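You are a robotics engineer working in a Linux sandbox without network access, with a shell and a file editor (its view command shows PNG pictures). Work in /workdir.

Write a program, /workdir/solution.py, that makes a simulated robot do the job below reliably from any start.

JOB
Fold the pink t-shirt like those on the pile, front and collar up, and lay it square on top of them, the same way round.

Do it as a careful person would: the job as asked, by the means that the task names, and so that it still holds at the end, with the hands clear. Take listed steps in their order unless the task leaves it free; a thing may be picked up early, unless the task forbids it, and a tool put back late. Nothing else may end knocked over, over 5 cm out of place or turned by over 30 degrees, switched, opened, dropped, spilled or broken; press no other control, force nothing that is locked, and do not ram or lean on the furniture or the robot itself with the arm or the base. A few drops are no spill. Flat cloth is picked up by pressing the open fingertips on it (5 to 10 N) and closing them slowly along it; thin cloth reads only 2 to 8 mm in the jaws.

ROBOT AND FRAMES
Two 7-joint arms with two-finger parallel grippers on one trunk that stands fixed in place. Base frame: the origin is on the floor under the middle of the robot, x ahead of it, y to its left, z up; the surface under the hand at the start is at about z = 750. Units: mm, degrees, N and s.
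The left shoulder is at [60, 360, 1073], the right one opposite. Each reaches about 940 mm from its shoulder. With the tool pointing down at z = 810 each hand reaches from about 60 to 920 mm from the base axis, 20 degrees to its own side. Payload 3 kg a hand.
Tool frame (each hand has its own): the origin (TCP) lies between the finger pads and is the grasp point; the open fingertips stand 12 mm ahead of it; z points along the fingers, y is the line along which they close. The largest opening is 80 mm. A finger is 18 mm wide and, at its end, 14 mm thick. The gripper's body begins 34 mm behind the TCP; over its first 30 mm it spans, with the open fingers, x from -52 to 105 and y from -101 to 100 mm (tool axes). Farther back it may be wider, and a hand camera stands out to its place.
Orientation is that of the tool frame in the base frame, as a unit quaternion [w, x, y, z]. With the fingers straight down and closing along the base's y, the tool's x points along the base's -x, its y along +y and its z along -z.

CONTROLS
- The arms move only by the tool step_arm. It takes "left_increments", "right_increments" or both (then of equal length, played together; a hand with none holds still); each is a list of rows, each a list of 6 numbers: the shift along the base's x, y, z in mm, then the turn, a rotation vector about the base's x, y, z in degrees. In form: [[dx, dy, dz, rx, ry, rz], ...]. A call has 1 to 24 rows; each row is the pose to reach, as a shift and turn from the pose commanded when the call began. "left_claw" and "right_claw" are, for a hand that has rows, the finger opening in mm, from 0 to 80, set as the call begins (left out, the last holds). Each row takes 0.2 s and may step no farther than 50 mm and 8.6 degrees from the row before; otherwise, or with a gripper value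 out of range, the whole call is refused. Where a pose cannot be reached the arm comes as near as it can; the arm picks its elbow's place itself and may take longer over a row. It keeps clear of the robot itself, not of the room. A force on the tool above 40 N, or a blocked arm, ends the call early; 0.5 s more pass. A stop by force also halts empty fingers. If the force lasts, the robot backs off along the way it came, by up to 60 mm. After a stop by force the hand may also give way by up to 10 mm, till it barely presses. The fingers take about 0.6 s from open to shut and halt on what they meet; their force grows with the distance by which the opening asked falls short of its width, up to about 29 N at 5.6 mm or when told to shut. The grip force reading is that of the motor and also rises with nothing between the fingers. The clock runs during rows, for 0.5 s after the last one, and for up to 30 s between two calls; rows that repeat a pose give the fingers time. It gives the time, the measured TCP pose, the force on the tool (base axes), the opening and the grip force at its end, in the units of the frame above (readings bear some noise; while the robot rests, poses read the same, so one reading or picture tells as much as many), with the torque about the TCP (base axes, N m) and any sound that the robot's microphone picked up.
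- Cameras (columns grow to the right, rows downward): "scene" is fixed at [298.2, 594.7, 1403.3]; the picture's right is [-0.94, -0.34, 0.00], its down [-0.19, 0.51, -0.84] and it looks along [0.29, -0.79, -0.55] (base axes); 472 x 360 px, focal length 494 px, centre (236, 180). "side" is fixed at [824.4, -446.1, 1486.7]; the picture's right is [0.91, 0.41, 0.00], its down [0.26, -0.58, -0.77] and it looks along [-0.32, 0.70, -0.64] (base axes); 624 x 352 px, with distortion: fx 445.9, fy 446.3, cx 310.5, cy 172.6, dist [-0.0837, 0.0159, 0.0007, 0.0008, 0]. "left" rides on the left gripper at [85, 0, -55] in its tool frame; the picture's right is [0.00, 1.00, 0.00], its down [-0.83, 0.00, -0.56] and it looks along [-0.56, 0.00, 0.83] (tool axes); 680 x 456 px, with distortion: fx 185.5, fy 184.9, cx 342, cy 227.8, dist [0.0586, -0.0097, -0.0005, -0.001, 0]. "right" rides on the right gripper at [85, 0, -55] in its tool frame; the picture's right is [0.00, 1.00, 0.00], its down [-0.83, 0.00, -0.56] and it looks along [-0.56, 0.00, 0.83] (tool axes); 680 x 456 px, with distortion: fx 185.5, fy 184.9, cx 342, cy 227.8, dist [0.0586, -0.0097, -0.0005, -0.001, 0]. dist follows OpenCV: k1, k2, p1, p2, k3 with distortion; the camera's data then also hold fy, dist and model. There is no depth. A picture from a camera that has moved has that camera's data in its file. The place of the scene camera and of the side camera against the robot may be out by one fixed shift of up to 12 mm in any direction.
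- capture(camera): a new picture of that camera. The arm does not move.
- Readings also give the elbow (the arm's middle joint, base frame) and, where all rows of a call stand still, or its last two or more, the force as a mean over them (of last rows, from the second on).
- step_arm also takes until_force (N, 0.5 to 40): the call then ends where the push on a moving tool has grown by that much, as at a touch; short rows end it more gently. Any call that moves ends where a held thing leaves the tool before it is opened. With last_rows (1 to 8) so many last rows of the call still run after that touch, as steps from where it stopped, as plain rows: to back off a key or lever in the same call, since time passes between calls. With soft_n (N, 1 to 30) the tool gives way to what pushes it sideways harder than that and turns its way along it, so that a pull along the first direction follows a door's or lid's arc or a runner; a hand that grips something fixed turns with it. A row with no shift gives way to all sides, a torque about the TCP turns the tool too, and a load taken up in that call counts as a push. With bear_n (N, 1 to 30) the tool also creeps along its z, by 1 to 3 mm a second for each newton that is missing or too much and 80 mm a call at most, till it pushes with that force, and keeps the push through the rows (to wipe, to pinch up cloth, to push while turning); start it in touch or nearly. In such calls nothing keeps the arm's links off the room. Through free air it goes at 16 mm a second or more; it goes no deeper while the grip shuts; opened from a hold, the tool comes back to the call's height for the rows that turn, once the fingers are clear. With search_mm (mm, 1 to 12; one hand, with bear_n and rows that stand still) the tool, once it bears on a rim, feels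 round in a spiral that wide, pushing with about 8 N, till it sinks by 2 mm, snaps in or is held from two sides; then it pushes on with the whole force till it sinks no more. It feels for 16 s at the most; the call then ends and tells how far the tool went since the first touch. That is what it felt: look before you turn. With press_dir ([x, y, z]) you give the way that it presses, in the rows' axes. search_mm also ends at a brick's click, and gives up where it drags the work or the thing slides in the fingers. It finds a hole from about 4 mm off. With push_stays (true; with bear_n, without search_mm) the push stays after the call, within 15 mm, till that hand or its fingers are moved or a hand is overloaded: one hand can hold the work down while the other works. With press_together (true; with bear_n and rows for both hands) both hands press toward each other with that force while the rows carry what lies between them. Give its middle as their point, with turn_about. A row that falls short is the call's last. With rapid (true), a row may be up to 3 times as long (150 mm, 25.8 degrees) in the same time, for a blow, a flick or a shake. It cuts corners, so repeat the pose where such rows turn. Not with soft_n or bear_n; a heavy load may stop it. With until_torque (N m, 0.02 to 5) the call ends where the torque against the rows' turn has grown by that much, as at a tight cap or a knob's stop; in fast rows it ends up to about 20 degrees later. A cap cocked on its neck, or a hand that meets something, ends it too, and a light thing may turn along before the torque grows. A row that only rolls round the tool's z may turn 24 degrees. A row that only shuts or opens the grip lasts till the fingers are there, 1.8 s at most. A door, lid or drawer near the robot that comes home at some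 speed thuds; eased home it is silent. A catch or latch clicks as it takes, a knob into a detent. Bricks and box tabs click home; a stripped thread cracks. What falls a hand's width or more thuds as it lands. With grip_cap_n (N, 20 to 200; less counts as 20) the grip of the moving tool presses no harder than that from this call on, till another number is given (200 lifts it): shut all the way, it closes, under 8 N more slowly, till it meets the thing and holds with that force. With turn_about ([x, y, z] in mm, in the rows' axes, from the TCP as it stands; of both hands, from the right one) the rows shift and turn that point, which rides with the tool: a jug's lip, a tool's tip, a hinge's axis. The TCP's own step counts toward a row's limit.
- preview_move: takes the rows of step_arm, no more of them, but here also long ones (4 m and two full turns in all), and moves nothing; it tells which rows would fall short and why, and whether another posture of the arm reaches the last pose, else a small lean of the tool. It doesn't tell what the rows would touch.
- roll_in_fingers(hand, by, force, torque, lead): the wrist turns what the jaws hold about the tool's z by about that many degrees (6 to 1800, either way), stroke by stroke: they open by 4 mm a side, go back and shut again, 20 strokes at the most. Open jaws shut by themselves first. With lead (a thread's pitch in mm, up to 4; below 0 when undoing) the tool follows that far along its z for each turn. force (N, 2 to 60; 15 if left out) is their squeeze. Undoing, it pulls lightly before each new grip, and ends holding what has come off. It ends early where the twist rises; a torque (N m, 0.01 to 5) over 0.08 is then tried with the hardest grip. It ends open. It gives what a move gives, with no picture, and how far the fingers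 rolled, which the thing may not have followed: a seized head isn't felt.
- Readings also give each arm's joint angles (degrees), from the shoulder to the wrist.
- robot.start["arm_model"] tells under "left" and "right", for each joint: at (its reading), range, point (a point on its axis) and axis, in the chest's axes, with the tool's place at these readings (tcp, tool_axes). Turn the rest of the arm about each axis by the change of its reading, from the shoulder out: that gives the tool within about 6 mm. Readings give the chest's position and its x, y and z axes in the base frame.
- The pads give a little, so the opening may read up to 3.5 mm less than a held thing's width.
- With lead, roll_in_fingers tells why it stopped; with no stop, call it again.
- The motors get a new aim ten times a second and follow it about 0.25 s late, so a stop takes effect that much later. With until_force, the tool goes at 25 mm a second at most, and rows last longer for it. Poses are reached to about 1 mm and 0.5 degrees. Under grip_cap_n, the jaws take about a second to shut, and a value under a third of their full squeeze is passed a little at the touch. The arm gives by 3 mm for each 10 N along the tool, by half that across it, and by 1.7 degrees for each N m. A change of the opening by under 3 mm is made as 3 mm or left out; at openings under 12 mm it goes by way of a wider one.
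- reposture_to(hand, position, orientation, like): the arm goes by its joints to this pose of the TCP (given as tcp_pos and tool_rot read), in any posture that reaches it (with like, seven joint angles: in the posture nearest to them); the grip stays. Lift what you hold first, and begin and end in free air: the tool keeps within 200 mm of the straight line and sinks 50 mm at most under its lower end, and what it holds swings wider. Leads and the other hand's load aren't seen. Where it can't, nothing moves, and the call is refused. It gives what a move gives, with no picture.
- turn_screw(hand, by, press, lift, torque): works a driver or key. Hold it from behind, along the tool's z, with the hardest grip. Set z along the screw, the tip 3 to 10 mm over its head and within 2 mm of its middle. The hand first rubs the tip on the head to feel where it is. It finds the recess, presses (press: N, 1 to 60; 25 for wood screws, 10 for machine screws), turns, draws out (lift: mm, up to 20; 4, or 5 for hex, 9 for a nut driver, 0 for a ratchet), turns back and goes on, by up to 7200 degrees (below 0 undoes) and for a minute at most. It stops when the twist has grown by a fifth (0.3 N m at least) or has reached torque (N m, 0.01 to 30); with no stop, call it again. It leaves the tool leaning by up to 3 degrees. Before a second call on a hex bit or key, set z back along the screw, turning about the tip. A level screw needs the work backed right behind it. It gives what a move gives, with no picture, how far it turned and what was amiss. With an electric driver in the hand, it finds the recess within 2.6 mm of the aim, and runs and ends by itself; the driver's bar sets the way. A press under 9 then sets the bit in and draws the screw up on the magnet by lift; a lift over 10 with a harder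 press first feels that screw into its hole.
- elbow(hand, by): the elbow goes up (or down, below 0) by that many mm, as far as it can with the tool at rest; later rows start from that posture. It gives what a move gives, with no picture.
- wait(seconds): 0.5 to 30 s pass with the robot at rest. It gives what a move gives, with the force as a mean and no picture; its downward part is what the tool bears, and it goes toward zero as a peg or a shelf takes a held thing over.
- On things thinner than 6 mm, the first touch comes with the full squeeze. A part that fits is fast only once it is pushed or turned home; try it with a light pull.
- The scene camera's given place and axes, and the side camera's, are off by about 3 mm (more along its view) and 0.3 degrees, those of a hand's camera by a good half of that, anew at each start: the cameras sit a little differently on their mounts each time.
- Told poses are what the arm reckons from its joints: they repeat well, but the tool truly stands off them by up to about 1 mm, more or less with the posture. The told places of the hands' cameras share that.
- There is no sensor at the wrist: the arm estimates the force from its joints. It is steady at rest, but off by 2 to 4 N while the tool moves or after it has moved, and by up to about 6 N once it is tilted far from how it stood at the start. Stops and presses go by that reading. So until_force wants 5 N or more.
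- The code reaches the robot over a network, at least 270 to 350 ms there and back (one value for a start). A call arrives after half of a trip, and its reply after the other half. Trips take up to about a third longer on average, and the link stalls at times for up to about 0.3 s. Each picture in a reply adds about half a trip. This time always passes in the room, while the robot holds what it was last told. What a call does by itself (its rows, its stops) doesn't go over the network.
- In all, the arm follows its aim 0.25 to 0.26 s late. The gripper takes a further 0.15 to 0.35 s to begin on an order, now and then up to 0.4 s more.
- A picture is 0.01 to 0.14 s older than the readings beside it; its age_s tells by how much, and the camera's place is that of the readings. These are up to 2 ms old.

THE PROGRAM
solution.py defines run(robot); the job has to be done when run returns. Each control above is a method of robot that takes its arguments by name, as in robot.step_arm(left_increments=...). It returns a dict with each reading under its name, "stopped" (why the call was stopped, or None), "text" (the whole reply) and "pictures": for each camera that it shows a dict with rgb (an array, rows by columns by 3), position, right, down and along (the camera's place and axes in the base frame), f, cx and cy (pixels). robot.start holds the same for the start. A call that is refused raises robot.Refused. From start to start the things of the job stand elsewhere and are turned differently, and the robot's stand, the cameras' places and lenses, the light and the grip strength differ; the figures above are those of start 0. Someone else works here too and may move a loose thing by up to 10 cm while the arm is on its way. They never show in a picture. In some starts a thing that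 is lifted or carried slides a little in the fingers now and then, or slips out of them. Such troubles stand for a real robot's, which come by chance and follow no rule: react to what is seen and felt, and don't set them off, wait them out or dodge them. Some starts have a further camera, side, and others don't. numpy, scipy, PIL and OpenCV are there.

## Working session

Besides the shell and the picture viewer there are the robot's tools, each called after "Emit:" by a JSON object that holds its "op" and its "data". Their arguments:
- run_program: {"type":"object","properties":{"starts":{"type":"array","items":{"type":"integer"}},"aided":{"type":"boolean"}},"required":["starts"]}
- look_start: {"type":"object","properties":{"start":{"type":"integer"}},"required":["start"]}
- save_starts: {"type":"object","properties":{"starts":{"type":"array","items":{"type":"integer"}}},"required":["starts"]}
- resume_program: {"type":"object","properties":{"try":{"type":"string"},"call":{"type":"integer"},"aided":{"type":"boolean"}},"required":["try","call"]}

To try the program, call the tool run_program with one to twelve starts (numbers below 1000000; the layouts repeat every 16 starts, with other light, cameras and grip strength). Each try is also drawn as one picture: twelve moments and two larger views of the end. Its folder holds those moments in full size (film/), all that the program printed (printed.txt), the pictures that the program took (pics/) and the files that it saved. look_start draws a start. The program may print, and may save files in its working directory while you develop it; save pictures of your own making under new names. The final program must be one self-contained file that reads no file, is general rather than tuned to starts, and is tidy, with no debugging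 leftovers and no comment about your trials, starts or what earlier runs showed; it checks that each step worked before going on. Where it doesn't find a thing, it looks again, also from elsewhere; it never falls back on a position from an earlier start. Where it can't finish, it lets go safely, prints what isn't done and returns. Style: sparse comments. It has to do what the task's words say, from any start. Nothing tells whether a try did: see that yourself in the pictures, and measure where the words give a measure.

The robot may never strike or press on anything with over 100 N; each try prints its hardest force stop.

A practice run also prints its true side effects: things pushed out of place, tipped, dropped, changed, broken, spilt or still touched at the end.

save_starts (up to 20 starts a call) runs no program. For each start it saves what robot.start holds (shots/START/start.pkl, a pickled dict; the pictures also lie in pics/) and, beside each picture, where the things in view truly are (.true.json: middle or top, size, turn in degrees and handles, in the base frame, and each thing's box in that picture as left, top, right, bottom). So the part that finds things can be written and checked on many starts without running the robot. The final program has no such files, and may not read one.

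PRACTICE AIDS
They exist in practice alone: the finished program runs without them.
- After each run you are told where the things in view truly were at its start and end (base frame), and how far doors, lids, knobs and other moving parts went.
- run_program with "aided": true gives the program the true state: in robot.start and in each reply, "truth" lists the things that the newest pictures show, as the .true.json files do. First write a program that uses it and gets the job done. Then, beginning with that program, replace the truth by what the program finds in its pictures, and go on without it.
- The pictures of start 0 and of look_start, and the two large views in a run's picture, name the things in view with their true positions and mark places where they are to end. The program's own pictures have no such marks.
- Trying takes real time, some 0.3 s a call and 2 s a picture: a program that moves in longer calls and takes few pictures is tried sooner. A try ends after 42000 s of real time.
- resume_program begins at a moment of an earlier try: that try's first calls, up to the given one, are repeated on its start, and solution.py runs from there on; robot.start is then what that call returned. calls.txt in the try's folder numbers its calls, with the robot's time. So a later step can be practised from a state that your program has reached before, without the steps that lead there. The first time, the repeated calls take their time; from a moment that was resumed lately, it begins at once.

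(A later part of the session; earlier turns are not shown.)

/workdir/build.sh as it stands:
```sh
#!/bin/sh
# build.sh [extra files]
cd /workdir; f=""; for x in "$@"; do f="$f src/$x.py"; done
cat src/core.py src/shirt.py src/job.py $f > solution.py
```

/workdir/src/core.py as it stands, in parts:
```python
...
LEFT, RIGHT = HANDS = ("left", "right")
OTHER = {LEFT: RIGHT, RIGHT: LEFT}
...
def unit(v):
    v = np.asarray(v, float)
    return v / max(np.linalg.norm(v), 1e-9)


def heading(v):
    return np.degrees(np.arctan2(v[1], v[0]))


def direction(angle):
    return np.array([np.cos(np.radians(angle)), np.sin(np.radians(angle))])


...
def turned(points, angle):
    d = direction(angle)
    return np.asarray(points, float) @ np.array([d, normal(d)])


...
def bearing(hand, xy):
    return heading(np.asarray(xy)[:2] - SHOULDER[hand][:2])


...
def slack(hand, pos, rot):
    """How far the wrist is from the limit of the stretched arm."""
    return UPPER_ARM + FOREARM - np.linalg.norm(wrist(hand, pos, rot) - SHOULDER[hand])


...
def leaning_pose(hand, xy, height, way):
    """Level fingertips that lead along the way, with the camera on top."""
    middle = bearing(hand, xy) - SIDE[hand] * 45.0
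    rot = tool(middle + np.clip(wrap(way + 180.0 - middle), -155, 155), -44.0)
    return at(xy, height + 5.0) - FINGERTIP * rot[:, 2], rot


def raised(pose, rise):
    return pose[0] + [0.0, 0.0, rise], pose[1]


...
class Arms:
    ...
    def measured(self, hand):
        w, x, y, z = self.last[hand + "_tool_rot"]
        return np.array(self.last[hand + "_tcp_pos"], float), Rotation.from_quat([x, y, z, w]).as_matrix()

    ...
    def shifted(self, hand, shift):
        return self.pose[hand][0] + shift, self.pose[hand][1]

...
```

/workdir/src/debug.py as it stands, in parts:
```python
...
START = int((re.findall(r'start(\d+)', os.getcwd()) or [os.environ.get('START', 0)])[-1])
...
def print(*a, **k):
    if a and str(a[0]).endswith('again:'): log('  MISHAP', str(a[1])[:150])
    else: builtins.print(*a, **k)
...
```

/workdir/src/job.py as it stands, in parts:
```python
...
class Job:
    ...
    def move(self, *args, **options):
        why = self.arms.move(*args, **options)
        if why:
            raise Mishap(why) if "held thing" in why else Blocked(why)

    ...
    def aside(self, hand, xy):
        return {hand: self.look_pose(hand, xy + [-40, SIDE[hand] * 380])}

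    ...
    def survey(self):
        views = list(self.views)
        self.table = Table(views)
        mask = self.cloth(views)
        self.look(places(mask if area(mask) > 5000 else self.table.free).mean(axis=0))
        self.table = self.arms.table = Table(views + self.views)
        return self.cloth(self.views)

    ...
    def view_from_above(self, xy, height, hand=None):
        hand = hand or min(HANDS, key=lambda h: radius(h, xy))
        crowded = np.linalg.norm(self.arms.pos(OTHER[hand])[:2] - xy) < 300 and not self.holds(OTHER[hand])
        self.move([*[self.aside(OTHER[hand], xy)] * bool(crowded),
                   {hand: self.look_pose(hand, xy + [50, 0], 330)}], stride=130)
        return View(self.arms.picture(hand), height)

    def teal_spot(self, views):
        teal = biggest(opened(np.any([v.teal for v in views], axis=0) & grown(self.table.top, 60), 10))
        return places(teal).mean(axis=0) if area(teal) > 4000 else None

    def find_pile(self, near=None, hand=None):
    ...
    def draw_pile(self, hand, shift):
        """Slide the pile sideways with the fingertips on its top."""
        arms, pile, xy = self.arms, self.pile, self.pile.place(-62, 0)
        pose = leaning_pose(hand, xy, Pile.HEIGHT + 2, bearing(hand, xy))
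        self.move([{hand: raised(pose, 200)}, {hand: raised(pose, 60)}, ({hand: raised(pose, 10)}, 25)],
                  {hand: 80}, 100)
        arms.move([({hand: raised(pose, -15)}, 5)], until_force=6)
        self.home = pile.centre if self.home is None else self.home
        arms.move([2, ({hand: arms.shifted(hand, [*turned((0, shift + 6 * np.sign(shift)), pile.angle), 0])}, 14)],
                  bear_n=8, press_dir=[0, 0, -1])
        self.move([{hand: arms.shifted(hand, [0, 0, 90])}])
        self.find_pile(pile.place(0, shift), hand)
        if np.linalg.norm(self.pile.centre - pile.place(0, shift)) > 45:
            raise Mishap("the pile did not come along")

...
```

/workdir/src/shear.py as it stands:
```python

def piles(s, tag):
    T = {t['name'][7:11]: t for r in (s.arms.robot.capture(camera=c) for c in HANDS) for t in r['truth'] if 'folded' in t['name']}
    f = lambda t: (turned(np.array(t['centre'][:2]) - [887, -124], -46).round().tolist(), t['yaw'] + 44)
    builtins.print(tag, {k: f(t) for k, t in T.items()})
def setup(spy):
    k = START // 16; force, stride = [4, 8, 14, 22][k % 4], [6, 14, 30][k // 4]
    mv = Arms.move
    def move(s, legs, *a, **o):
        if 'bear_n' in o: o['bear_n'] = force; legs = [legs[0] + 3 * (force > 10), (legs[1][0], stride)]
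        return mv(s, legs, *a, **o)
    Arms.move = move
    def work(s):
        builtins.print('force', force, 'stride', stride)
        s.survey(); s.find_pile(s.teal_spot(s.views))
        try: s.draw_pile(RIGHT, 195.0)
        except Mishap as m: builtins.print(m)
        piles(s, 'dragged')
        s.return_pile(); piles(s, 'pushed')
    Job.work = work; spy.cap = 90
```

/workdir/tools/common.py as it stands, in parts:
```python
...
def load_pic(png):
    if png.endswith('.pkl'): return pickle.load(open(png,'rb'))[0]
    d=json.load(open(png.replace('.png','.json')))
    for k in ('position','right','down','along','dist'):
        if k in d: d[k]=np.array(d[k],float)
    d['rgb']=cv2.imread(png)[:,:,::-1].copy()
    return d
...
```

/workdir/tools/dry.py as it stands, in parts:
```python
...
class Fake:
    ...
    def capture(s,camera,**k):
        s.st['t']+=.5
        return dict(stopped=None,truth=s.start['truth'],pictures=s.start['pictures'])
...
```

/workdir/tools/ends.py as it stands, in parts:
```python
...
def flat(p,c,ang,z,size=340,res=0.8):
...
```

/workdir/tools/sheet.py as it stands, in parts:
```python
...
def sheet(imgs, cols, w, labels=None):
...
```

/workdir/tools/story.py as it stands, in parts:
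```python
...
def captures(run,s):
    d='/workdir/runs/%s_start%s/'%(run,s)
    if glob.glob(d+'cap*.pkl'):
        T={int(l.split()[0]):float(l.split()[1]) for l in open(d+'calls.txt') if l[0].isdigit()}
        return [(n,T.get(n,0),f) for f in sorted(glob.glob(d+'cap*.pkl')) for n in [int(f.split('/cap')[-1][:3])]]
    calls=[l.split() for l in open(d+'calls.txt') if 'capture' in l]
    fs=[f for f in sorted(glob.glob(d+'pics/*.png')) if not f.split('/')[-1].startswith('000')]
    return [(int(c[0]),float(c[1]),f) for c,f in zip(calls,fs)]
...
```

Emit:
{"op": "run_program", "data": {"starts": [8,24,40,56,72,88,104,120,136,152,168,184], "aided": true}}

```text
start 8: the program ran to its end; ended at 47 s after 21 calls; force stops 0; side effects: none; picture: runs/026_start8/film.png
truly, at the start (base frame, mm): pink t-shirt middle [642.0, 240.0, 772.0], its own corners (two of the hem, then the upper outer ends) [[606.0, 198.0, 753.0], [644.0, 247.0, 752.0], [698.0, 198.0, 751.0], [554.0, 326.0, 751.0]], the middle of its top edge [669.0, 292.0, 752.0], 22% lying open; folded teal t-shirt middle [887.0, -124.0, 781.0], turned -44.0 degrees; folded cream t-shirt middle [891.0, -114.0, 760.0], turned -46.0 degrees
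truly, at the end (base frame, mm): pink t-shirt middle [642.0, 240.0, 772.0], its own corners (two of the hem, then the upper outer ends) [[606.0, 198.0, 753.0], [644.0, 247.0, 752.0], [698.0, 198.0, 751.0], [554.0, 326.0, 751.0]], the middle of its top edge [669.0, 292.0, 752.0], 22% lying open; folded teal t-shirt middle [880.0, -122.0, 781.0], turned -48.0 degrees; folded cream t-shirt middle [883.0, -113.0, 760.0], turned -50.0 degrees; pomegranate half middle [972.0, -421.0, 763.0], turned -45.0 degrees
force 4 stride 6
dragged {'teal': ([-7.0, 188.0], -4.0), 'crea': ([3.0, 175.0], -6.0)}
pushed {'teal': ([-3.0, 6.0], -4.0), 'crea': ([5.0, 11.0], -6.0)}
done 45 62

start 24: the program ran to its end; ended at 61 s after 25 calls; force stops 0; side effects: none; picture: runs/026_start24/film.png
truly, at the start (base frame, mm): pink t-shirt middle [642.0, 240.0, 772.0], its own corners (two of the hem, then the upper outer ends) [[606.0, 198.0, 753.0], [644.0, 247.0, 752.0], [698.0, 198.0, 751.0], [554.0, 326.0, 751.0]], the middle of its top edge [669.0, 292.0, 752.0], 22% lying open
truly, at the end (base frame, mm): pink t-shirt middle [642.0, 240.0, 771.0], its own corners (two of the hem, then the upper outer ends) [[606.0, 198.0, 753.0], [644.0, 247.0, 752.0], [698.0, 198.0, 751.0], [554.0, 326.0, 751.0]], the middle of its top edge [669.0, 292.0, 752.0], 22% lying open; folded teal t-shirt middle [897.0, -122.0, 781.0], turned -55.0 degrees; folded cream t-shirt middle [888.0, -121.0, 760.0], turned -60.0 degrees
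force 8 stride 6
dragged {'teal': ([-4.0, 199.0], 0.0), 'crea': ([6.0, 203.0], -2.0)}
pushed {'teal': ([8.0, -6.0], -11.0), 'crea': ([3.0, 1.0], -16.0)}
done 59 77

start 40: the program ran to its end; ended at 48 s after 21 calls; force stops 0; side effects: none; picture: runs/026_start40/film.png
truly, at the start (base frame, mm): pink t-shirt middle [642.0, 240.0, 772.0], its own corners (two of the hem, then the upper outer ends) [[606.0, 198.0, 753.0], [644.0, 247.0, 752.0], [698.0, 198.0, 751.0], [554.0, 326.0, 751.0]], the middle of its top edge [669.0, 292.0, 752.0], 22% lying open
truly, at the end (base frame, mm): pink t-shirt middle [642.0, 240.0, 771.0], its own corners (two of the hem, then the upper outer ends) [[606.0, 197.0, 753.0], [644.0, 247.0, 752.0], [698.0, 198.0, 751.0], [554.0, 326.0, 751.0]], the middle of its top edge [669.0, 292.0, 752.0], 22% lying open; folded teal t-shirt middle [879.0, -130.0, 781.0], turned -49.0 degrees; folded cream t-shirt middle [882.0, -118.0, 760.0], turned -50.0 degrees; pomegranate half middle [972.0, -421.0, 763.0], turned -45.0 degrees
force 14 stride 6
dragged {'teal': ([-3.0, 204.0], 1.0), 'crea': ([7.0, 209.0], -2.0)}
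pushed {'teal': ([-10.0, 2.0], -5.0), 'crea': ([1.0, 8.0], -6.0)}
done 46 67

start 56: the program ran to its end; ended at 59 s after 25 calls; force stops 0; side effects: none; picture: runs/026_start56/film.png
truly, at the start (base frame, mm): pink t-shirt middle [642.0, 240.0, 772.0], its own corners (two of the hem, then the upper outer ends) [[606.0, 198.0, 753.0], [644.0, 247.0, 752.0], [698.0, 198.0, 751.0], [554.0, 326.0, 751.0]], the middle of its top edge [669.0, 292.0, 752.0], 22% lying open; folded teal t-shirt middle [887.0, -124.0, 781.0], turned -44.0 degrees; folded cream t-shirt middle [891.0, -114.0, 760.0], turned -46.0 degrees
truly, at the end (base frame, mm): pink t-shirt middle [642.0, 240.0, 771.0], its own corners (two of the hem, then the upper outer ends) [[606.0, 197.0, 753.0], [644.0, 247.0, 752.0], [698.0, 198.0, 751.0], [554.0, 326.0, 751.0]], the middle of its top edge [669.0, 292.0, 752.0], 22% lying open; folded teal t-shirt middle [907.0, -131.0, 781.0], turned -59.0 degrees; folded cream t-shirt middle [909.0, -120.0, 760.0], turned -59.0 degrees
force 22 stride 6
dragged {'teal': ([-5.0, 205.0], 0.0), 'crea': ([5.0, 209.0], -2.0)}
pushed {'teal': ([9.0, -19.0], -15.0), 'crea': ([18.0, -13.0], -15.0)}
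done 58 81

start 72: the program ran to its end; ended at 39 s after 20 calls; force stops 0; side effects: none; picture: runs/026_start72/film.png
truly, at the start (base frame, mm): pink t-shirt middle [642.0, 240.0, 772.0], its own corners (two of the hem, then the upper outer ends) [[606.0, 198.0, 753.0], [644.0, 247.0, 752.0], [698.0, 198.0, 751.0], [554.0, 326.0, 751.0]], the middle of its top edge [669.0, 292.0, 752.0], 22% lying open
truly, at the end (base frame, mm): pink t-shirt middle [642.0, 240.0, 772.0], its own corners (two of the hem, then the upper outer ends) [[606.0, 198.0, 753.0], [644.0, 247.0, 752.0], [698.0, 198.0, 751.0], [554.0, 326.0, 751.0]], the middle of its top edge [669.0, 292.0, 752.0], 22% lying open; folded teal t-shirt middle [905.0, -100.0, 781.0], turned -47.0 degrees; folded cream t-shirt middle [887.0, -113.0, 760.0], turned -50.0 degrees; pomegranate half middle [972.0, -421.0, 763.0], turned -45.0 degrees
force 4 stride 14
dragged {'teal': ([3.0, 157.0], -23.0), 'crea': ([3.0, 90.0], -11.0)}
pushed {'teal': ([30.0, 4.0], -3.0), 'crea': ([8.0, 8.0], -6.0)}
done 38 52

start 88: the program ran to its end; ended at 41 s after 20 calls; force stops 0; side effects: none; picture: runs/026_start88/film.png
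truly, at the start (base frame, mm): pink t-shirt middle [642.0, 240.0, 772.0], its own corners (two of the hem, then the upper outer ends) [[606.0, 198.0, 753.0], [644.0, 247.0, 752.0], [698.0, 198.0, 751.0], [554.0, 326.0, 751.0]], the middle of its top edge [669.0, 292.0, 752.0], 22% lying open; folded teal t-shirt middle [887.0, -124.0, 781.0], turned -44.0 degrees; light switch rocker middle [768.0, 626.0, 1193.0], turned to 7.0 degrees (shut -7.0, open 7.0); folded cream t-shirt middle [891.0, -114.0, 760.0], turned -46.0 degrees
truly, at the end (base frame, mm): pink t-shirt middle [642.0, 240.0, 771.0], its own corners (two of the hem, then the upper outer ends) [[606.0, 198.0, 753.0], [644.0, 247.0, 752.0], [698.0, 198.0, 751.0], [554.0, 326.0, 751.0]], the middle of its top edge [669.0, 292.0, 752.0], 22% lying open; folded teal t-shirt middle [879.0, -125.0, 781.0], turned -50.0 degrees; folded cream t-shirt middle [881.0, -114.0, 760.0], turned -50.0 degrees; pomegranate half middle [972.0, -421.0, 763.0], turned -45.0 degrees
truly, parts that move: light switch rocker turns from -7 (shut) to 7 (open) degrees: 7 at the start, 7 to 7 on the way, 7 at the end
force 8 stride 14
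dragged {'teal': ([-4.0, 191.0], -5.0), 'crea': ([6.0, 129.0], -4.0)}
pushed {'teal': ([-6.0, 5.0], -6.0), 'crea': ([3.0, 11.0], -6.0)}
done 39 58

start 104: the program ran to its end; ended at 52 s after 24 calls; force stops 0; side effects: none; picture: runs/026_start104/film.png
truly, at the start (base frame, mm): pink t-shirt middle [642.0, 240.0, 772.0], its own corners (two of the hem, then the upper outer ends) [[606.0, 198.0, 753.0], [644.0, 247.0, 752.0], [698.0, 198.0, 751.0], [554.0, 326.0, 751.0]], the middle of its top edge [669.0, 292.0, 752.0], 22% lying open
truly, at the end (base frame, mm): pink t-shirt middle [642.0, 240.0, 771.0], its own corners (two of the hem, then the upper outer ends) [[606.0, 198.0, 753.0], [644.0, 247.0, 752.0], [698.0, 198.0, 751.0], [554.0, 326.0, 751.0]], the middle of its top edge [669.0, 292.0, 752.0], 22% lying open; folded teal t-shirt middle [891.0, -122.0, 781.0], turned -57.0 degrees; folded cream t-shirt middle [888.0, -120.0, 760.0], turned -60.0 degrees
force 14 stride 14
dragged {'teal': ([-3.0, 199.0], 0.0), 'crea': ([6.0, 202.0], -3.0)}
pushed {'teal': ([4.0, -1.0], -13.0), 'crea': ([4.0, 2.0], -16.0)}
done 50 72

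start 120: the program ran to its end; ended at 26 s after 12 calls; force stops 0; side effects: tee pile was pushed out of place; picture: runs/026_start120/film.png
truly, at the start (base frame, mm): pink t-shirt middle [642.0, 240.0, 772.0], its own corners (two of the hem, then the upper outer ends) [[606.0, 198.0, 753.0], [644.0, 247.0, 752.0], [698.0, 198.0, 751.0], [554.0, 326.0, 751.0]], the middle of its top edge [669.0, 292.0, 752.0], 22% lying open; folded teal t-shirt middle [887.0, -124.0, 781.0], turned -44.0 degrees; folded cream t-shirt middle [891.0, -114.0, 760.0], turned -46.0 degrees
truly, at the end (base frame, mm): pink t-shirt middle [642.0, 240.0, 772.0], its own corners (two of the hem, then the upper outer ends) [[606.0, 198.0, 753.0], [644.0, 247.0, 752.0], [698.0, 198.0, 751.0], [554.0, 326.0, 751.0]], the middle of its top edge [669.0, 292.0, 752.0], 22% lying open; folded teal t-shirt middle [743.0, 11.0, 781.0], turned -44.0 degrees; folded cream t-shirt middle [747.0, 20.0, 760.0], turned -47.0 degrees; perforated press basket middle [1107.0, -251.0, 775.0], turned -45.0 degrees; black press plate middle [1039.0, -339.0, 765.0], turned -45.0 degrees; pomegranate half middle [972.0, -421.0, 763.0], turned -45.0 degrees
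force 22 stride 14
an arm fell short
dragged {'teal': ([-3.0, 197.0], 0.0), 'crea': ([6.0, 201.0], -3.0)}
crash 26 27

start 136: the program ran to its end; ended at 37 s after 19 calls; force stops 0; side effects: none; picture: runs/026_start136/film.png
truly, at the start (base frame, mm): pink t-shirt middle [642.0, 240.0, 772.0], its own corners (two of the hem, then the upper outer ends) [[606.0, 198.0, 753.0], [644.0, 247.0, 752.0], [698.0, 198.0, 751.0], [554.0, 326.0, 751.0]], the middle of its top edge [669.0, 292.0, 752.0], 22% lying open
truly, at the end (base frame, mm): pink t-shirt middle [642.0, 240.0, 772.0], its own corners (two of the hem, then the upper outer ends) [[606.0, 198.0, 753.0], [644.0, 247.0, 752.0], [698.0, 198.0, 751.0], [554.0, 326.0, 751.0]], the middle of its top edge [669.0, 292.0, 752.0], 22% lying open; folded teal t-shirt middle [914.0, -106.0, 781.0], turned -56.0 degrees; folded cream t-shirt middle [892.0, -114.0, 760.0], turned -48.0 degrees; pomegranate half middle [972.0, -421.0, 763.0], turned -45.0 degrees
force 4 stride 30
the pile did not come along
dragged {'teal': ([1.0, 93.0], -29.0), 'crea': ([10.0, 5.0], -4.0)}
pushed {'teal': ([32.0, -7.0], -12.0), 'crea': ([11.0, 3.0], -4.0)}
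done 35 33

start 152: the program ran to its end; ended at 38 s after 20 calls; force stops 0; side effects: none; picture: runs/026_start152/film.png
truly, at the start (base frame, mm): pink t-shirt middle [642.0, 240.0, 772.0], its own corners (two of the hem, then the upper outer ends) [[606.0, 198.0, 753.0], [644.0, 247.0, 752.0], [698.0, 198.0, 751.0], [554.0, 326.0, 751.0]], the middle of its top edge [669.0, 292.0, 752.0], 22% lying open; folded teal t-shirt middle [887.0, -124.0, 781.0], turned -44.0 degrees; folded cream t-shirt middle [891.0, -114.0, 760.0], turned -46.0 degrees
truly, at the end (base frame, mm): pink t-shirt middle [642.0, 240.0, 771.0], its own corners (two of the hem, then the upper outer ends) [[606.0, 198.0, 753.0], [644.0, 247.0, 752.0], [698.0, 198.0, 751.0], [554.0, 326.0, 751.0]], the middle of its top edge [669.0, 292.0, 752.0], 22% lying open; folded teal t-shirt middle [885.0, -118.0, 781.0], turned -48.0 degrees; folded cream t-shirt middle [883.0, -112.0, 760.0], turned -49.0 degrees; pomegranate half middle [972.0, -421.0, 763.0], turned -45.0 degrees
force 8 stride 30
dragged {'teal': ([-1.0, 188.0], -5.0), 'crea': ([6.0, 141.0], -7.0)}
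pushed {'teal': ([3.0, 6.0], -4.0), 'crea': ([6.0, 11.0], -5.0)}
done 36 52

start 168: the program ran to its end; ended at 55 s after 24 calls; force stops 0; side effects: none; picture: runs/026_start168/film.png
truly, at the start (base frame, mm): pink t-shirt middle [642.0, 240.0, 772.0], its own corners (two of the hem, then the upper outer ends) [[606.0, 198.0, 753.0], [644.0, 247.0, 752.0], [698.0, 198.0, 751.0], [554.0, 326.0, 751.0]], the middle of its top edge [669.0, 292.0, 752.0], 22% lying open
truly, at the end (base frame, mm): pink t-shirt middle [642.0, 240.0, 771.0], its own corners (two of the hem, then the upper outer ends) [[606.0, 198.0, 753.0], [644.0, 247.0, 752.0], [698.0, 198.0, 751.0], [554.0, 326.0, 751.0]], the middle of its top edge [669.0, 292.0, 752.0], 22% lying open; folded teal t-shirt middle [898.0, -121.0, 781.0], turned -63.0 degrees; folded cream t-shirt middle [893.0, -118.0, 760.0], turned -64.0 degrees
force 14 stride 30
dragged {'teal': ([-4.0, 199.0], 0.0), 'crea': ([6.0, 203.0], -3.0)}
pushed {'teal': ([10.0, -6.0], -19.0), 'crea': ([8.0, -0.0], -20.0)}
done 54 72

start 184: the program ran to its end; ended at 38 s after 20 calls; force stops 0; side effects: none; picture: runs/026_start184/film.png
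truly, at the start (base frame, mm): pink t-shirt middle [642.0, 240.0, 772.0], its own corners (two of the hem, then the upper outer ends) [[606.0, 198.0, 753.0], [644.0, 247.0, 752.0], [698.0, 198.0, 751.0], [554.0, 326.0, 751.0]], the middle of its top edge [669.0, 292.0, 752.0], 22% lying open
truly, at the end (base frame, mm): pink t-shirt middle [642.0, 240.0, 771.0], its own corners (two of the hem, then the upper outer ends) [[606.0, 197.0, 753.0], [644.0, 247.0, 752.0], [698.0, 198.0, 751.0], [554.0, 326.0, 751.0]], the middle of its top edge [669.0, 292.0, 752.0], 22% lying open; folded teal t-shirt middle [876.0, -134.0, 781.0], turned -54.0 degrees; folded cream t-shirt middle [879.0, -128.0, 760.0], turned -56.0 degrees; pomegranate half middle [972.0, -421.0, 763.0], turned -45.0 degrees
force 22 stride 30
dragged {'teal': ([-4.0, 199.0], 0.0), 'crea': ([6.0, 202.0], -3.0)}
pushed {'teal': ([-15.0, 1.0], -10.0), 'crea': ([-8.0, 3.0], -12.0)}
done 36 57
```

```bash
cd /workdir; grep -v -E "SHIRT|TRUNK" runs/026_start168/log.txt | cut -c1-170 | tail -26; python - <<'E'
import sys; sys.path.insert(0,'/workdir/tools')
from ends import *; from story import captures
ims=[];names=[]
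for s in('168','104','40'):
    C=[c for c in captures('026',s) if c[0]>11 and (c[0]==12 or 'left' in c[2])][:6]
    ims+=[flat(load_pic(f),np.array((887,-124)),46,785,520,2) for n,t,f in C]+[None]*(6-len(C)); names+=['%s #%d'%(s,n) for n,t,f in C]+['']*(6-len(C))
cv2.imwrite('/workdir/v/a.png',sheet(ims,6,260,names))
E
```

```text
#1 look<survey t=2.1 +2.1 3r 1s l [660,426,1161] f[0,0,-1] g79.9 j3=0 | r [658,65,1161] f[0,0,0] g79.9 j3=5 
#3 cap right [[606,198,753],[644,247,752],[698,198,751],[554,326,751]] neck [669,292,752] open 0.22 top 815.0
#4 view_from_above<find_pile t=5.8 +3.7 3r 1s r [782,-196,1093] f[0,0,0] g79.9 j3=0 
#5 cap right [[606,198,753],[644,247,752],[698,198,751],[554,326,751]] neck [669,292,752] open 0.22 top 815.0
  PILE [884.8,-124.7] angle 47.6 LxW 211.4 176.5
#6 draw_pile t=11.2 +5.4 15r 3s r [835,-172,816] f[1,1,0] g79.9 j3=-4 
#7 draw_pile t=13.0 +1.8 5r 2s r [834,-172,805] f[1,1,4] g79.9 j3=-5 stopped in row 5 (right hand): the force on the tool changed by as much as was asked; the commanded p
#8 draw_pile t=16.3 +3.3 12r 6s r [689,-38,801] f[4,-2,10] g79.9 j3=-40 
#9 draw_pile t=17.6 +1.3 2r 2s r [686,-37,884] f[2,4,-1] g79.9 j3=-38 
#10 view_from_above<find_pile t=20.7 +3.1 11r 2s r [719,-27,1086] f[-1,0,0] g79.9 j3=-19 
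#11 cap right [[606,198,753],[644,247,752],[698,198,751],[554,326,751]] neck [669,292,752] open 0.22 top 815.0
  PILE [739.5,11.8] angle 47.4 LxW 212.6 177.5
#13 cap right [[606,198,753],[644,247,752],[698,198,751],[554,326,751]] neck [669,292,752] open 0.22 top 815.0
#14 push_pile<return_pile t=28.3 +7.6 19r 4s l [629,115,830] f[0,-1,1] g79.9 j3=27 | r [784,-492,1156] f[0,0,-1] g79.9 j3=-31 
#15 push_pile<return_pile t=34.2 +5.9 24r 29s l [763,-10,778] f[0,-2,0] g79.9 j3=21 
#16 push_pile<return_pile t=35.9 +1.7 4r 1s l [762,-10,928] f[0,0,-1] g79.9 j3=29 
#17 view_from_above<return_pile t=39.2 +3.3 12r 2s l [708,2,1091] f[0,-1,-1] g79.9 j3=-10 
#19 push_pile<return_pile t=44.8 +5.6 16r 3s l [793,262,1162] f[-1,-1,-1] g79.9 j3=-13 | r [750,-261,821] f[0,2,0] g79.9 j3=25 
#20 push_pile<return_pile t=49.6 +4.8 16r 4s r [765,-246,922] f[0,-1,-1] g79.9 j3=41 
#21 view_from_above<return_pile t=53.5 +3.9 11r 2s r [772,-168,1085] f[0,0,0] g79.9 j3=6 
#22 cap right [[606,198,753],[644,247,752],[698,198,751],[554,326,751]] neck [669,292,752] open 0.22 top 814.0
#24 cap right [[606,198,753],[644,247,752],[698,198,751],[554,326,751]] neck [669,292,752] open 0.22 top 814.0
done
```

View /workdir/v/a.png

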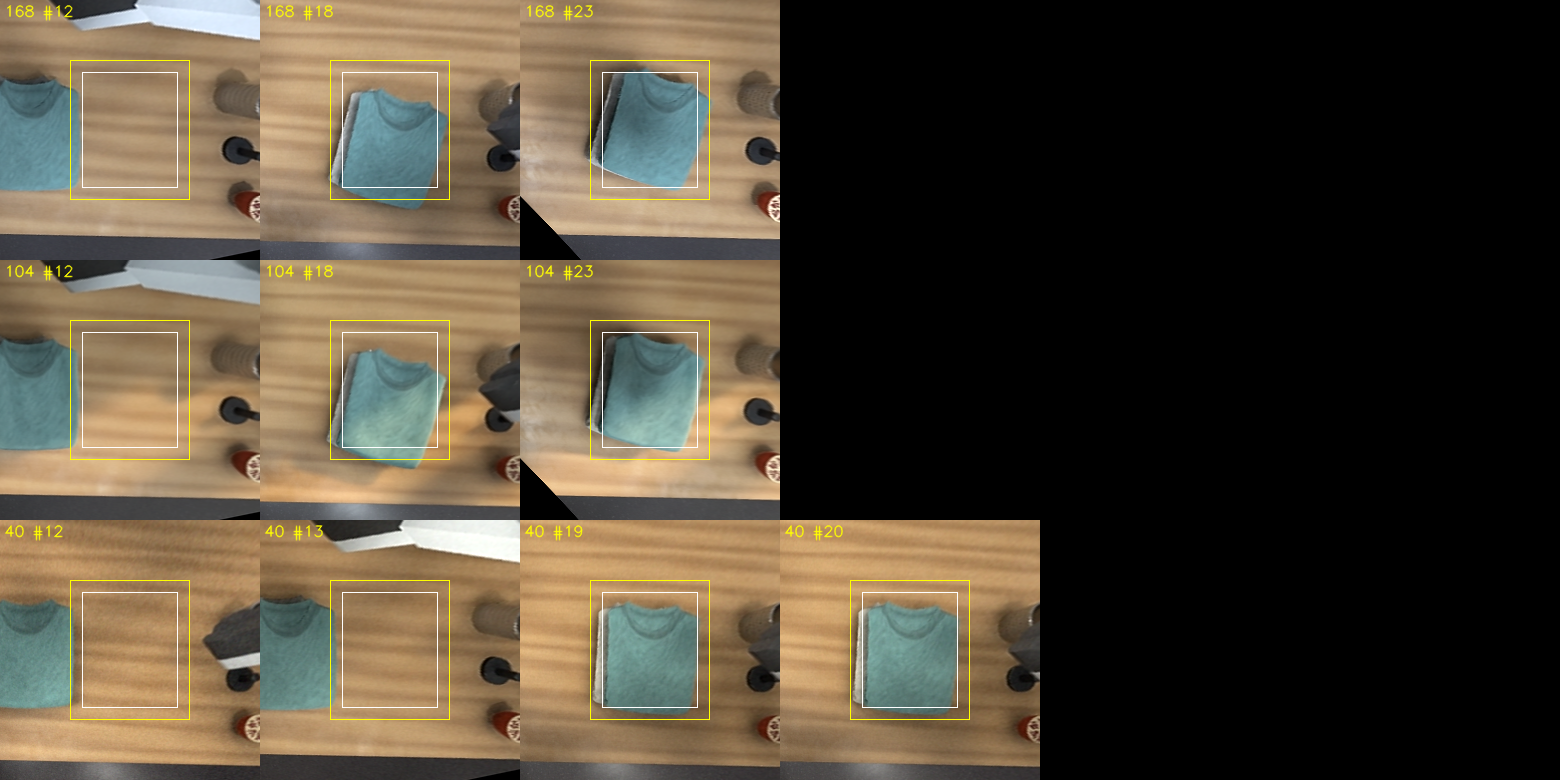

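```bash
cd /workdir; python - <<'E'
s=open('src/job.py').read()
old="""        arms.move([2, ({hand: arms.shifted(hand, [*turned((0, shift + 6 * np.sign(shift)), pile.angle), 0])}, 14)],
                  bear_n=8, press_dir=[0, 0, -1])"""
new="""        arms.move([5, ({hand: arms.shifted(hand, [*turned((0, shift), pile.angle), 0])}, 15)],
                  bear_n=14, press_dir=[0, 0, -1])"""
assert old in s; s=s.replace(old,new); open('src/job.py','w').write(s)
E
cat > src/shear.py <<'E'

def piles(s, tag, home):
    T = {t['name'][7:11]: t for r in (s.arms.robot.capture(camera=c) for c in HANDS) for t in r['truth'] if 'folded' in t['name']}
    f = lambda t: (turned(np.array(t['centre'][:2]) - home, -46).round().tolist(), t['yaw'] + 44)
    builtins.print(tag, {k: f(t) for k, t in T.items()})
def setup(spy):
    k = START // 16; far = START % 16 == 4
    height, lean = [5, 15, 24][k % 3], [44, 44, 52, 44][k // 3 % 4]; home = [958, -53] if far else [887, -124]
    def push_pile(self, back):
        hand = max(HANDS, key=lambda h: direction(bearing(h, self.home)) @ back)
        side = self.pile.centre - (self.pile.size[1] / 2 + 5) * unit(back)
        poses = [leaning_pose(hand, side + ahead * unit(back), height, heading(back)) for ahead in np.arange(-45, np.linalg.norm(back), 4)]
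        end = max(poses, key=lambda pose: pose[0][:2] @ unit(back) + 9 * min(slack(hand, *pose) - 3, 0))
        clear = (end[0] - [*(60 * unit(back)), 0], end[1])
        self.move([self.aside(OTHER[hand], self.home), {hand: raised(poses[0], 220)}, {hand: raised(poses[0], 50)}], {hand: 80}, 100)
        for goal in (poses[0], poses[len(poses) // 2], end):
            self.move([({hand: goal}, 14)])
            m = self.arms.measured(hand)
            builtins.print('  off', (m[0] - goal[0]).round(), Rotation.from_matrix(m[1] @ goal[1].T).as_rotvec(degrees=True).round(), 'line', round(heading(m[1][:, 1]) % 180), 'j7', self.arms.last[hand + '_joint angles'][6])
        self.move([({hand: clear}, 25), {hand: raised(clear, 150)}])
        return hand
    def work(s):
        builtins.print('height', height)
        s.survey(); s.find_pile(s.teal_spot(s.views))
        s.draw_pile(RIGHT, 150.0 if far else 195.0)
        piles(s, 'dragged', home)
        s.view_from_above(s.home, 40, push_pile(s, s.home - s.pile.centre)); piles(s, 'pushed', home)
    Job.work = work; spy.cap = 90
E
./build.sh debug shear; python -c "import solution"
```

```text
(no output)
```

Emit:
{"op": "run_program", "data": {"starts": [8,24,40,56,72,88,4,20,36], "aided": true}}

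```text
start 8: the program ran to its end; ended at 43 s after 22 calls; force stops 0; side effects: none; picture: runs/027_start8/film.png
truly, at the start (base frame, mm): pink t-shirt middle [642.0, 240.0, 772.0], its own corners (two of the hem, then the upper outer ends) [[606.0, 198.0, 753.0], [644.0, 247.0, 752.0], [698.0, 198.0, 751.0], [554.0, 326.0, 751.0]], the middle of its top edge [669.0, 292.0, 752.0], 22% lying open; folded teal t-shirt middle [887.0, -124.0, 781.0], turned -44.0 degrees; folded cream t-shirt middle [891.0, -114.0, 760.0], turned -46.0 degrees
truly, at the end (base frame, mm): pink t-shirt middle [642.0, 240.0, 771.0], its own corners (two of the hem, then the upper outer ends) [[605.0, 197.0, 753.0], [644.0, 248.0, 752.0], [698.0, 198.0, 751.0], [554.0, 326.0, 751.0]], the middle of its top edge [669.0, 292.0, 752.0], 22% lying open; folded teal t-shirt middle [878.0, -137.0, 781.0], turned -52.0 degrees; folded cream t-shirt middle [888.0, -135.0, 760.0], turned -55.0 degrees; pomegranate half middle [972.0, -421.0, 763.0], turned -45.0 degrees
height 5
dragged {'teal': ([-4.0, 193.0], 0.0), 'crea': ([5.0, 197.0], -3.0)}
  off [ 1.  0. -1.] [-0. -0. -0.] line 47 j7 -191.8
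  off [0. 1. 3.] [-0. -0.  0.] line 47 j7 -188.4
  off [-0.  0.  1.] [-0.  0. -0.] line 47 j7 -191.3
pushed {'teal': ([-16.0, -3.0], -8.0), 'crea': ([-7.0, -8.0], -11.0)}
done 41 87

start 24: the program ran to its end; ended at 41 s after 22 calls; force stops 0; side effects: none; picture: runs/027_start24/film.png
truly, at the start (base frame, mm): pink t-shirt middle [642.0, 240.0, 772.0], its own corners (two of the hem, then the upper outer ends) [[606.0, 198.0, 753.0], [644.0, 247.0, 752.0], [698.0, 198.0, 751.0], [554.0, 326.0, 751.0]], the middle of its top edge [669.0, 292.0, 752.0], 22% lying open
truly, at the end (base frame, mm): pink t-shirt middle [642.0, 240.0, 771.0], its own corners (two of the hem, then the upper outer ends) [[606.0, 198.0, 753.0], [644.0, 247.0, 752.0], [698.0, 198.0, 751.0], [554.0, 326.0, 751.0]], the middle of its top edge [669.0, 292.0, 752.0], 22% lying open; folded teal t-shirt middle [876.0, -144.0, 781.0], turned -59.0 degrees; folded cream t-shirt middle [878.0, -135.0, 760.0], turned -60.0 degrees; pomegranate half middle [972.0, -421.0, 763.0], turned -45.0 degrees
height 15
dragged {'teal': ([-5.0, 194.0], 0.0), 'crea': ([5.0, 198.0], -2.0)}
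  off [-0.  1. -1.] [-0. -0.  0.] line 47 j7 -194.4
  off [-1. -0.  2.] [-0. -0.  0.] line 47 j7 -187.1
  off [-1.  1.  2.] [-1.  0. -0.] line 47 j7 -189.8
pushed {'teal': ([-22.0, -6.0], -15.0), 'crea': ([-14.0, -1.0], -16.0)}
done 40 84

start 40: the program ran to its end; ended at 46 s after 22 calls; force stops 0; side effects: tee pile was pushed out of place; picture: runs/027_start40/film.png
truly, at the start (base frame, mm): pink t-shirt middle [642.0, 240.0, 772.0], its own corners (two of the hem, then the upper outer ends) [[606.0, 198.0, 753.0], [644.0, 247.0, 752.0], [698.0, 198.0, 751.0], [554.0, 326.0, 751.0]], the middle of its top edge [669.0, 292.0, 752.0], 22% lying open
truly, at the end (base frame, mm): pink t-shirt middle [642.0, 240.0, 772.0], its own corners (two of the hem, then the upper outer ends) [[606.0, 198.0, 753.0], [644.0, 247.0, 752.0], [698.0, 198.0, 751.0], [554.0, 326.0, 751.0]], the middle of its top edge [669.0, 292.0, 752.0], 22% lying open; folded cream t-shirt middle [829.0, -58.0, 760.0], turned -48.0 degrees; folded teal t-shirt middle [883.0, -128.0, 781.0], turned -46.0 degrees; pomegranate half middle [972.0, -421.0, 763.0], turned -45.0 degrees
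height 24
dragged {'teal': ([-4.0, 192.0], 0.0), 'crea': ([6.0, 196.0], -3.0)}
  off [-0.  0.  0.] [-0. -0.  0.] line 47 j7 -194.1
  off [-0.  0.  0.] [0. 0. 0.] line 47 j7 -185.2
  off [-0.  0.  0.] [-0. -0.  0.] line 47 j7 -188.8
pushed {'crea': ([7.0, 88.0], -4.0), 'teal': ([-6.0, 0.0], -2.0)}
done 44 81

start 56: the program ran to its end; ended at 43 s after 22 calls; force stops 0; side effects: none; picture: runs/027_start56/film.png
truly, at the start (base frame, mm): pink t-shirt middle [642.0, 240.0, 772.0], its own corners (two of the hem, then the upper outer ends) [[606.0, 198.0, 753.0], [644.0, 247.0, 752.0], [698.0, 198.0, 751.0], [554.0, 326.0, 751.0]], the middle of its top edge [669.0, 292.0, 752.0], 22% lying open; folded teal t-shirt middle [887.0, -124.0, 781.0], turned -44.0 degrees; folded cream t-shirt middle [891.0, -114.0, 760.0], turned -46.0 degrees
truly, at the end (base frame, mm): pink t-shirt middle [642.0, 240.0, 771.0], its own corners (two of the hem, then the upper outer ends) [[605.0, 197.0, 753.0], [644.0, 247.0, 752.0], [698.0, 198.0, 751.0], [554.0, 326.0, 751.0]], the middle of its top edge [669.0, 292.0, 752.0], 22% lying open; folded teal t-shirt middle [884.0, -119.0, 781.0], turned -42.0 degrees; folded cream t-shirt middle [889.0, -110.0, 760.0], turned -45.0 degrees; pomegranate half middle [972.0, -421.0, 763.0], turned -45.0 degrees
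height 5
dragged {'teal': ([-5.0, 194.0], 0.0), 'crea': ([5.0, 198.0], -2.0)}
  off [0. 0. 0.] [ 0. -0.  0.] line 47 j7 -192.2
  off [-0.  1.  2.] [-0. -0. -0.] line 47 j7 -189.1
  off [0. 1. 2.] [-0. -0.  0.] line 47 j7 -191.2
pushed {'teal': ([2.0, 6.0], 2.0), 'crea': ([11.0, 8.0], -1.0)}
done 42 92

start 72: the program ran to its end; ended at 44 s after 22 calls; force stops 0; side effects: none; picture: runs/027_start72/film.png
truly, at the start (base frame, mm): pink t-shirt middle [642.0, 240.0, 772.0], its own corners (two of the hem, then the upper outer ends) [[606.0, 198.0, 753.0], [644.0, 247.0, 752.0], [698.0, 198.0, 751.0], [554.0, 326.0, 751.0]], the middle of its top edge [669.0, 292.0, 752.0], 22% lying open
truly, at the end (base frame, mm): pink t-shirt middle [642.0, 240.0, 771.0], its own corners (two of the hem, then the upper outer ends) [[606.0, 198.0, 753.0], [644.0, 247.0, 752.0], [698.0, 198.0, 751.0], [554.0, 326.0, 751.0]], the middle of its top edge [669.0, 292.0, 752.0], 22% lying open; folded teal t-shirt middle [865.0, -159.0, 781.0], turned -65.0 degrees; folded cream t-shirt middle [868.0, -146.0, 760.0], turned -67.0 degrees; pomegranate half middle [972.0, -421.0, 763.0], turned -45.0 degrees
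height 15
dragged {'teal': ([-4.0, 194.0], 0.0), 'crea': ([6.0, 198.0], -2.0)}
  off [0. 0. 0.] [-0.  0. -0.] line 46 j7 -190.0
  off [-0.  0.  1.] [-0.  1. -0.] line 46 j7 -187.1
  off [-0.  0.  1.] [-0.  1. -0.] line 46 j7 -191.2
pushed {'teal': ([-40.0, -8.0], -21.0), 'crea': ([-29.0, -2.0], -23.0)}
done 42 81

start 88: the program ran to its end; ended at 45 s after 22 calls; force stops 0; side effects: tee pile was pushed out of place; picture: runs/027_start88/film.png
truly, at the start (base frame, mm): pink t-shirt middle [642.0, 240.0, 772.0], its own corners (two of the hem, then the upper outer ends) [[606.0, 198.0, 753.0], [644.0, 247.0, 752.0], [698.0, 198.0, 751.0], [554.0, 326.0, 751.0]], the middle of its top edge [669.0, 292.0, 752.0], 22% lying open; folded teal t-shirt middle [887.0, -124.0, 781.0], turned -44.0 degrees; light switch rocker middle [768.0, 626.0, 1193.0], turned to 7.0 degrees (shut -7.0, open 7.0); folded cream t-shirt middle [891.0, -114.0, 760.0], turned -46.0 degrees
truly, at the end (base frame, mm): pink t-shirt middle [642.0, 240.0, 772.0], its own corners (two of the hem, then the upper outer ends) [[606.0, 198.0, 753.0], [644.0, 247.0, 752.0], [698.0, 198.0, 751.0], [554.0, 326.0, 751.0]], the middle of its top edge [669.0, 292.0, 752.0], 22% lying open; folded cream t-shirt middle [792.0, -24.0, 760.0], turned -47.0 degrees; folded teal t-shirt middle [882.0, -128.0, 774.0], turned -47.0 degrees; pomegranate half middle [972.0, -421.0, 763.0], turned -45.0 degrees
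truly, parts that move: light switch rocker turns from -7 (shut) to 7 (open) degrees: 7 at the start, 7 to 7 on the way, 7 at the end
height 24
dragged {'teal': ([-5.0, 192.0], 0.0), 'crea': ([5.0, 197.0], -3.0)}
  off [ 0.  0. -0.] [0. 0. 0.] line 47 j7 -190.1
  off [0. 1. 1.] [0. 0. 0.] line 47 j7 -187.2
  off [ 0. -0. -0.] [0. 0. 0.] line 47 j7 -190.0
pushed {'crea': ([6.0, 138.0], -3.0), 'teal': ([-6.0, 1.0], -3.0)}
done 43 71

start 4: the program ran to its end; ended at 40 s after 22 calls; force stops 0; side effects: none; picture: runs/027_start4/film.png
truly, at the start (base frame, mm): pink t-shirt middle [727.0, 237.0, 772.0], its own corners (two of the hem, then the upper outer ends) [[698.0, 190.0, 753.0], [727.0, 244.0, 752.0], [789.0, 204.0, 751.0], [626.0, 308.0, 752.0]], the middle of its top edge [745.0, 292.0, 752.0], 22% lying open; folded teal t-shirt middle [958.0, -53.0, 781.0], turned -44.0 degrees; folded cream t-shirt middle [962.0, -43.0, 760.0], turned -46.0 degrees
truly, at the end (base frame, mm): pink t-shirt middle [819.0, 155.0, 768.0], its own corners (two of the hem, then the upper outer ends) [[783.0, 112.0, 752.0], [817.0, 167.0, 752.0], [878.0, 124.0, 751.0], [719.0, 235.0, 751.0]], the middle of its top edge [839.0, 214.0, 753.0], 23% lying open; folded teal t-shirt middle [956.0, -54.0, 781.0], turned -44.0 degrees; folded cream t-shirt middle [962.0, -48.0, 760.0], turned -47.0 degrees
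truly, parts that move: light switch rocker turns from -7 (shut) to 7 (open) degrees: 7 at the start, 7 to 7 on the way, 7 at the end
height 5
dragged {'teal': ([-3.0, 149.0], 0.0), 'crea': ([6.0, 152.0], -3.0)}
  off [1. 0. 4.] [ 0. -1.  0.] line 52 j7 -188.1
  off [-0.  0.  1.] [0. 0. 0.] line 49 j7 -190.1
  off [0. 0. 1.] [0. 0. 0.] line 47 j7 -205.7
pushed {'teal': ([-2.0, 1.0], 0.0), 'crea': ([6.0, 1.0], -3.0)}
done 38 144

start 20: the program ran to its end; ended at 41 s after 22 calls; force stops 0; side effects: none; picture: runs/027_start20/film.png
truly, at the start (base frame, mm): pink t-shirt middle [727.0, 237.0, 772.0], its own corners (two of the hem, then the upper outer ends) [[698.0, 190.0, 753.0], [727.0, 244.0, 752.0], [789.0, 204.0, 751.0], [626.0, 308.0, 752.0]], the middle of its top edge [745.0, 292.0, 752.0], 22% lying open
truly, at the end (base frame, mm): pink t-shirt middle [728.0, 235.0, 769.0], its own corners (two of the hem, then the upper outer ends) [[696.0, 187.0, 752.0], [727.0, 244.0, 752.0], [790.0, 204.0, 751.0], [627.0, 308.0, 751.0]], the middle of its top edge [746.0, 291.0, 752.0], 23% lying open; folded teal t-shirt middle [953.0, -50.0, 781.0], turned -46.0 degrees; folded cream t-shirt middle [951.0, -36.0, 760.0], turned -46.0 degrees
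height 15
dragged {'teal': ([-2.0, 149.0], 1.0), 'crea': ([7.0, 154.0], -2.0)}
  off [1. 0. 1.] [-0.  0.  0.] line 53 j7 -188.3
  off [-0.  1.  1.] [-0.  0.  0.] line 50 j7 -190.3
  off [0. 1. 1.] [-0.  0. -0.] line 47 j7 -202.3
pushed {'teal': ([-1.0, 6.0], -2.0), 'crea': ([7.0, 17.0], -2.0)}
done 39 109

start 36: the program ran to its end; ended at 42 s after 22 calls; force stops 0; side effects: tee pile was pushed out of place; picture: runs/027_start36/film.png
truly, at the start (base frame, mm): pink t-shirt middle [727.0, 237.0, 772.0], its own corners (two of the hem, then the upper outer ends) [[698.0, 190.0, 753.0], [727.0, 244.0, 752.0], [789.0, 204.0, 751.0], [626.0, 308.0, 752.0]], the middle of its top edge [745.0, 292.0, 752.0], 22% lying open; folded teal t-shirt middle [958.0, -53.0, 781.0], turned -44.0 degrees; light switch rocker middle [838.0, 697.0, 1193.0], turned to 7.0 degrees (shut -7.0, open 7.0); folded cream t-shirt middle [962.0, -43.0, 760.0], turned -46.0 degrees
truly, at the end (base frame, mm): pink t-shirt middle [728.0, 236.0, 770.0], its own corners (two of the hem, then the upper outer ends) [[697.0, 188.0, 752.0], [727.0, 244.0, 752.0], [789.0, 204.0, 751.0], [626.0, 308.0, 751.0]], the middle of its top edge [746.0, 292.0, 752.0], 23% lying open; folded cream t-shirt middle [880.0, 34.0, 760.0], turned -47.0 degrees; folded teal t-shirt middle [954.0, -56.0, 776.0], turned -46.0 degrees
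truly, parts that move: light switch rocker turns from -7 (shut) to 7 (open) degrees: 7 at the start, 7 to 7 on the way, 7 at the end
height 24
dragged {'teal': ([-4.0, 148.0], 0.0), 'crea': ([6.0, 152.0], -3.0)}
  off [1. 0. 0.] [-0.  0. -0.] line 52 j7 -186.1
  off [-0. -1.  0.] [ 0.  0. -0.] line 49 j7 -189.0
  off [-0. -1.  0.] [ 0. -0. -0.] line 47 j7 -201.8
pushed {'crea': ([8.0, 117.0], -3.0), 'teal': ([-5.0, 1.0], -2.0)}
done 40 99
```

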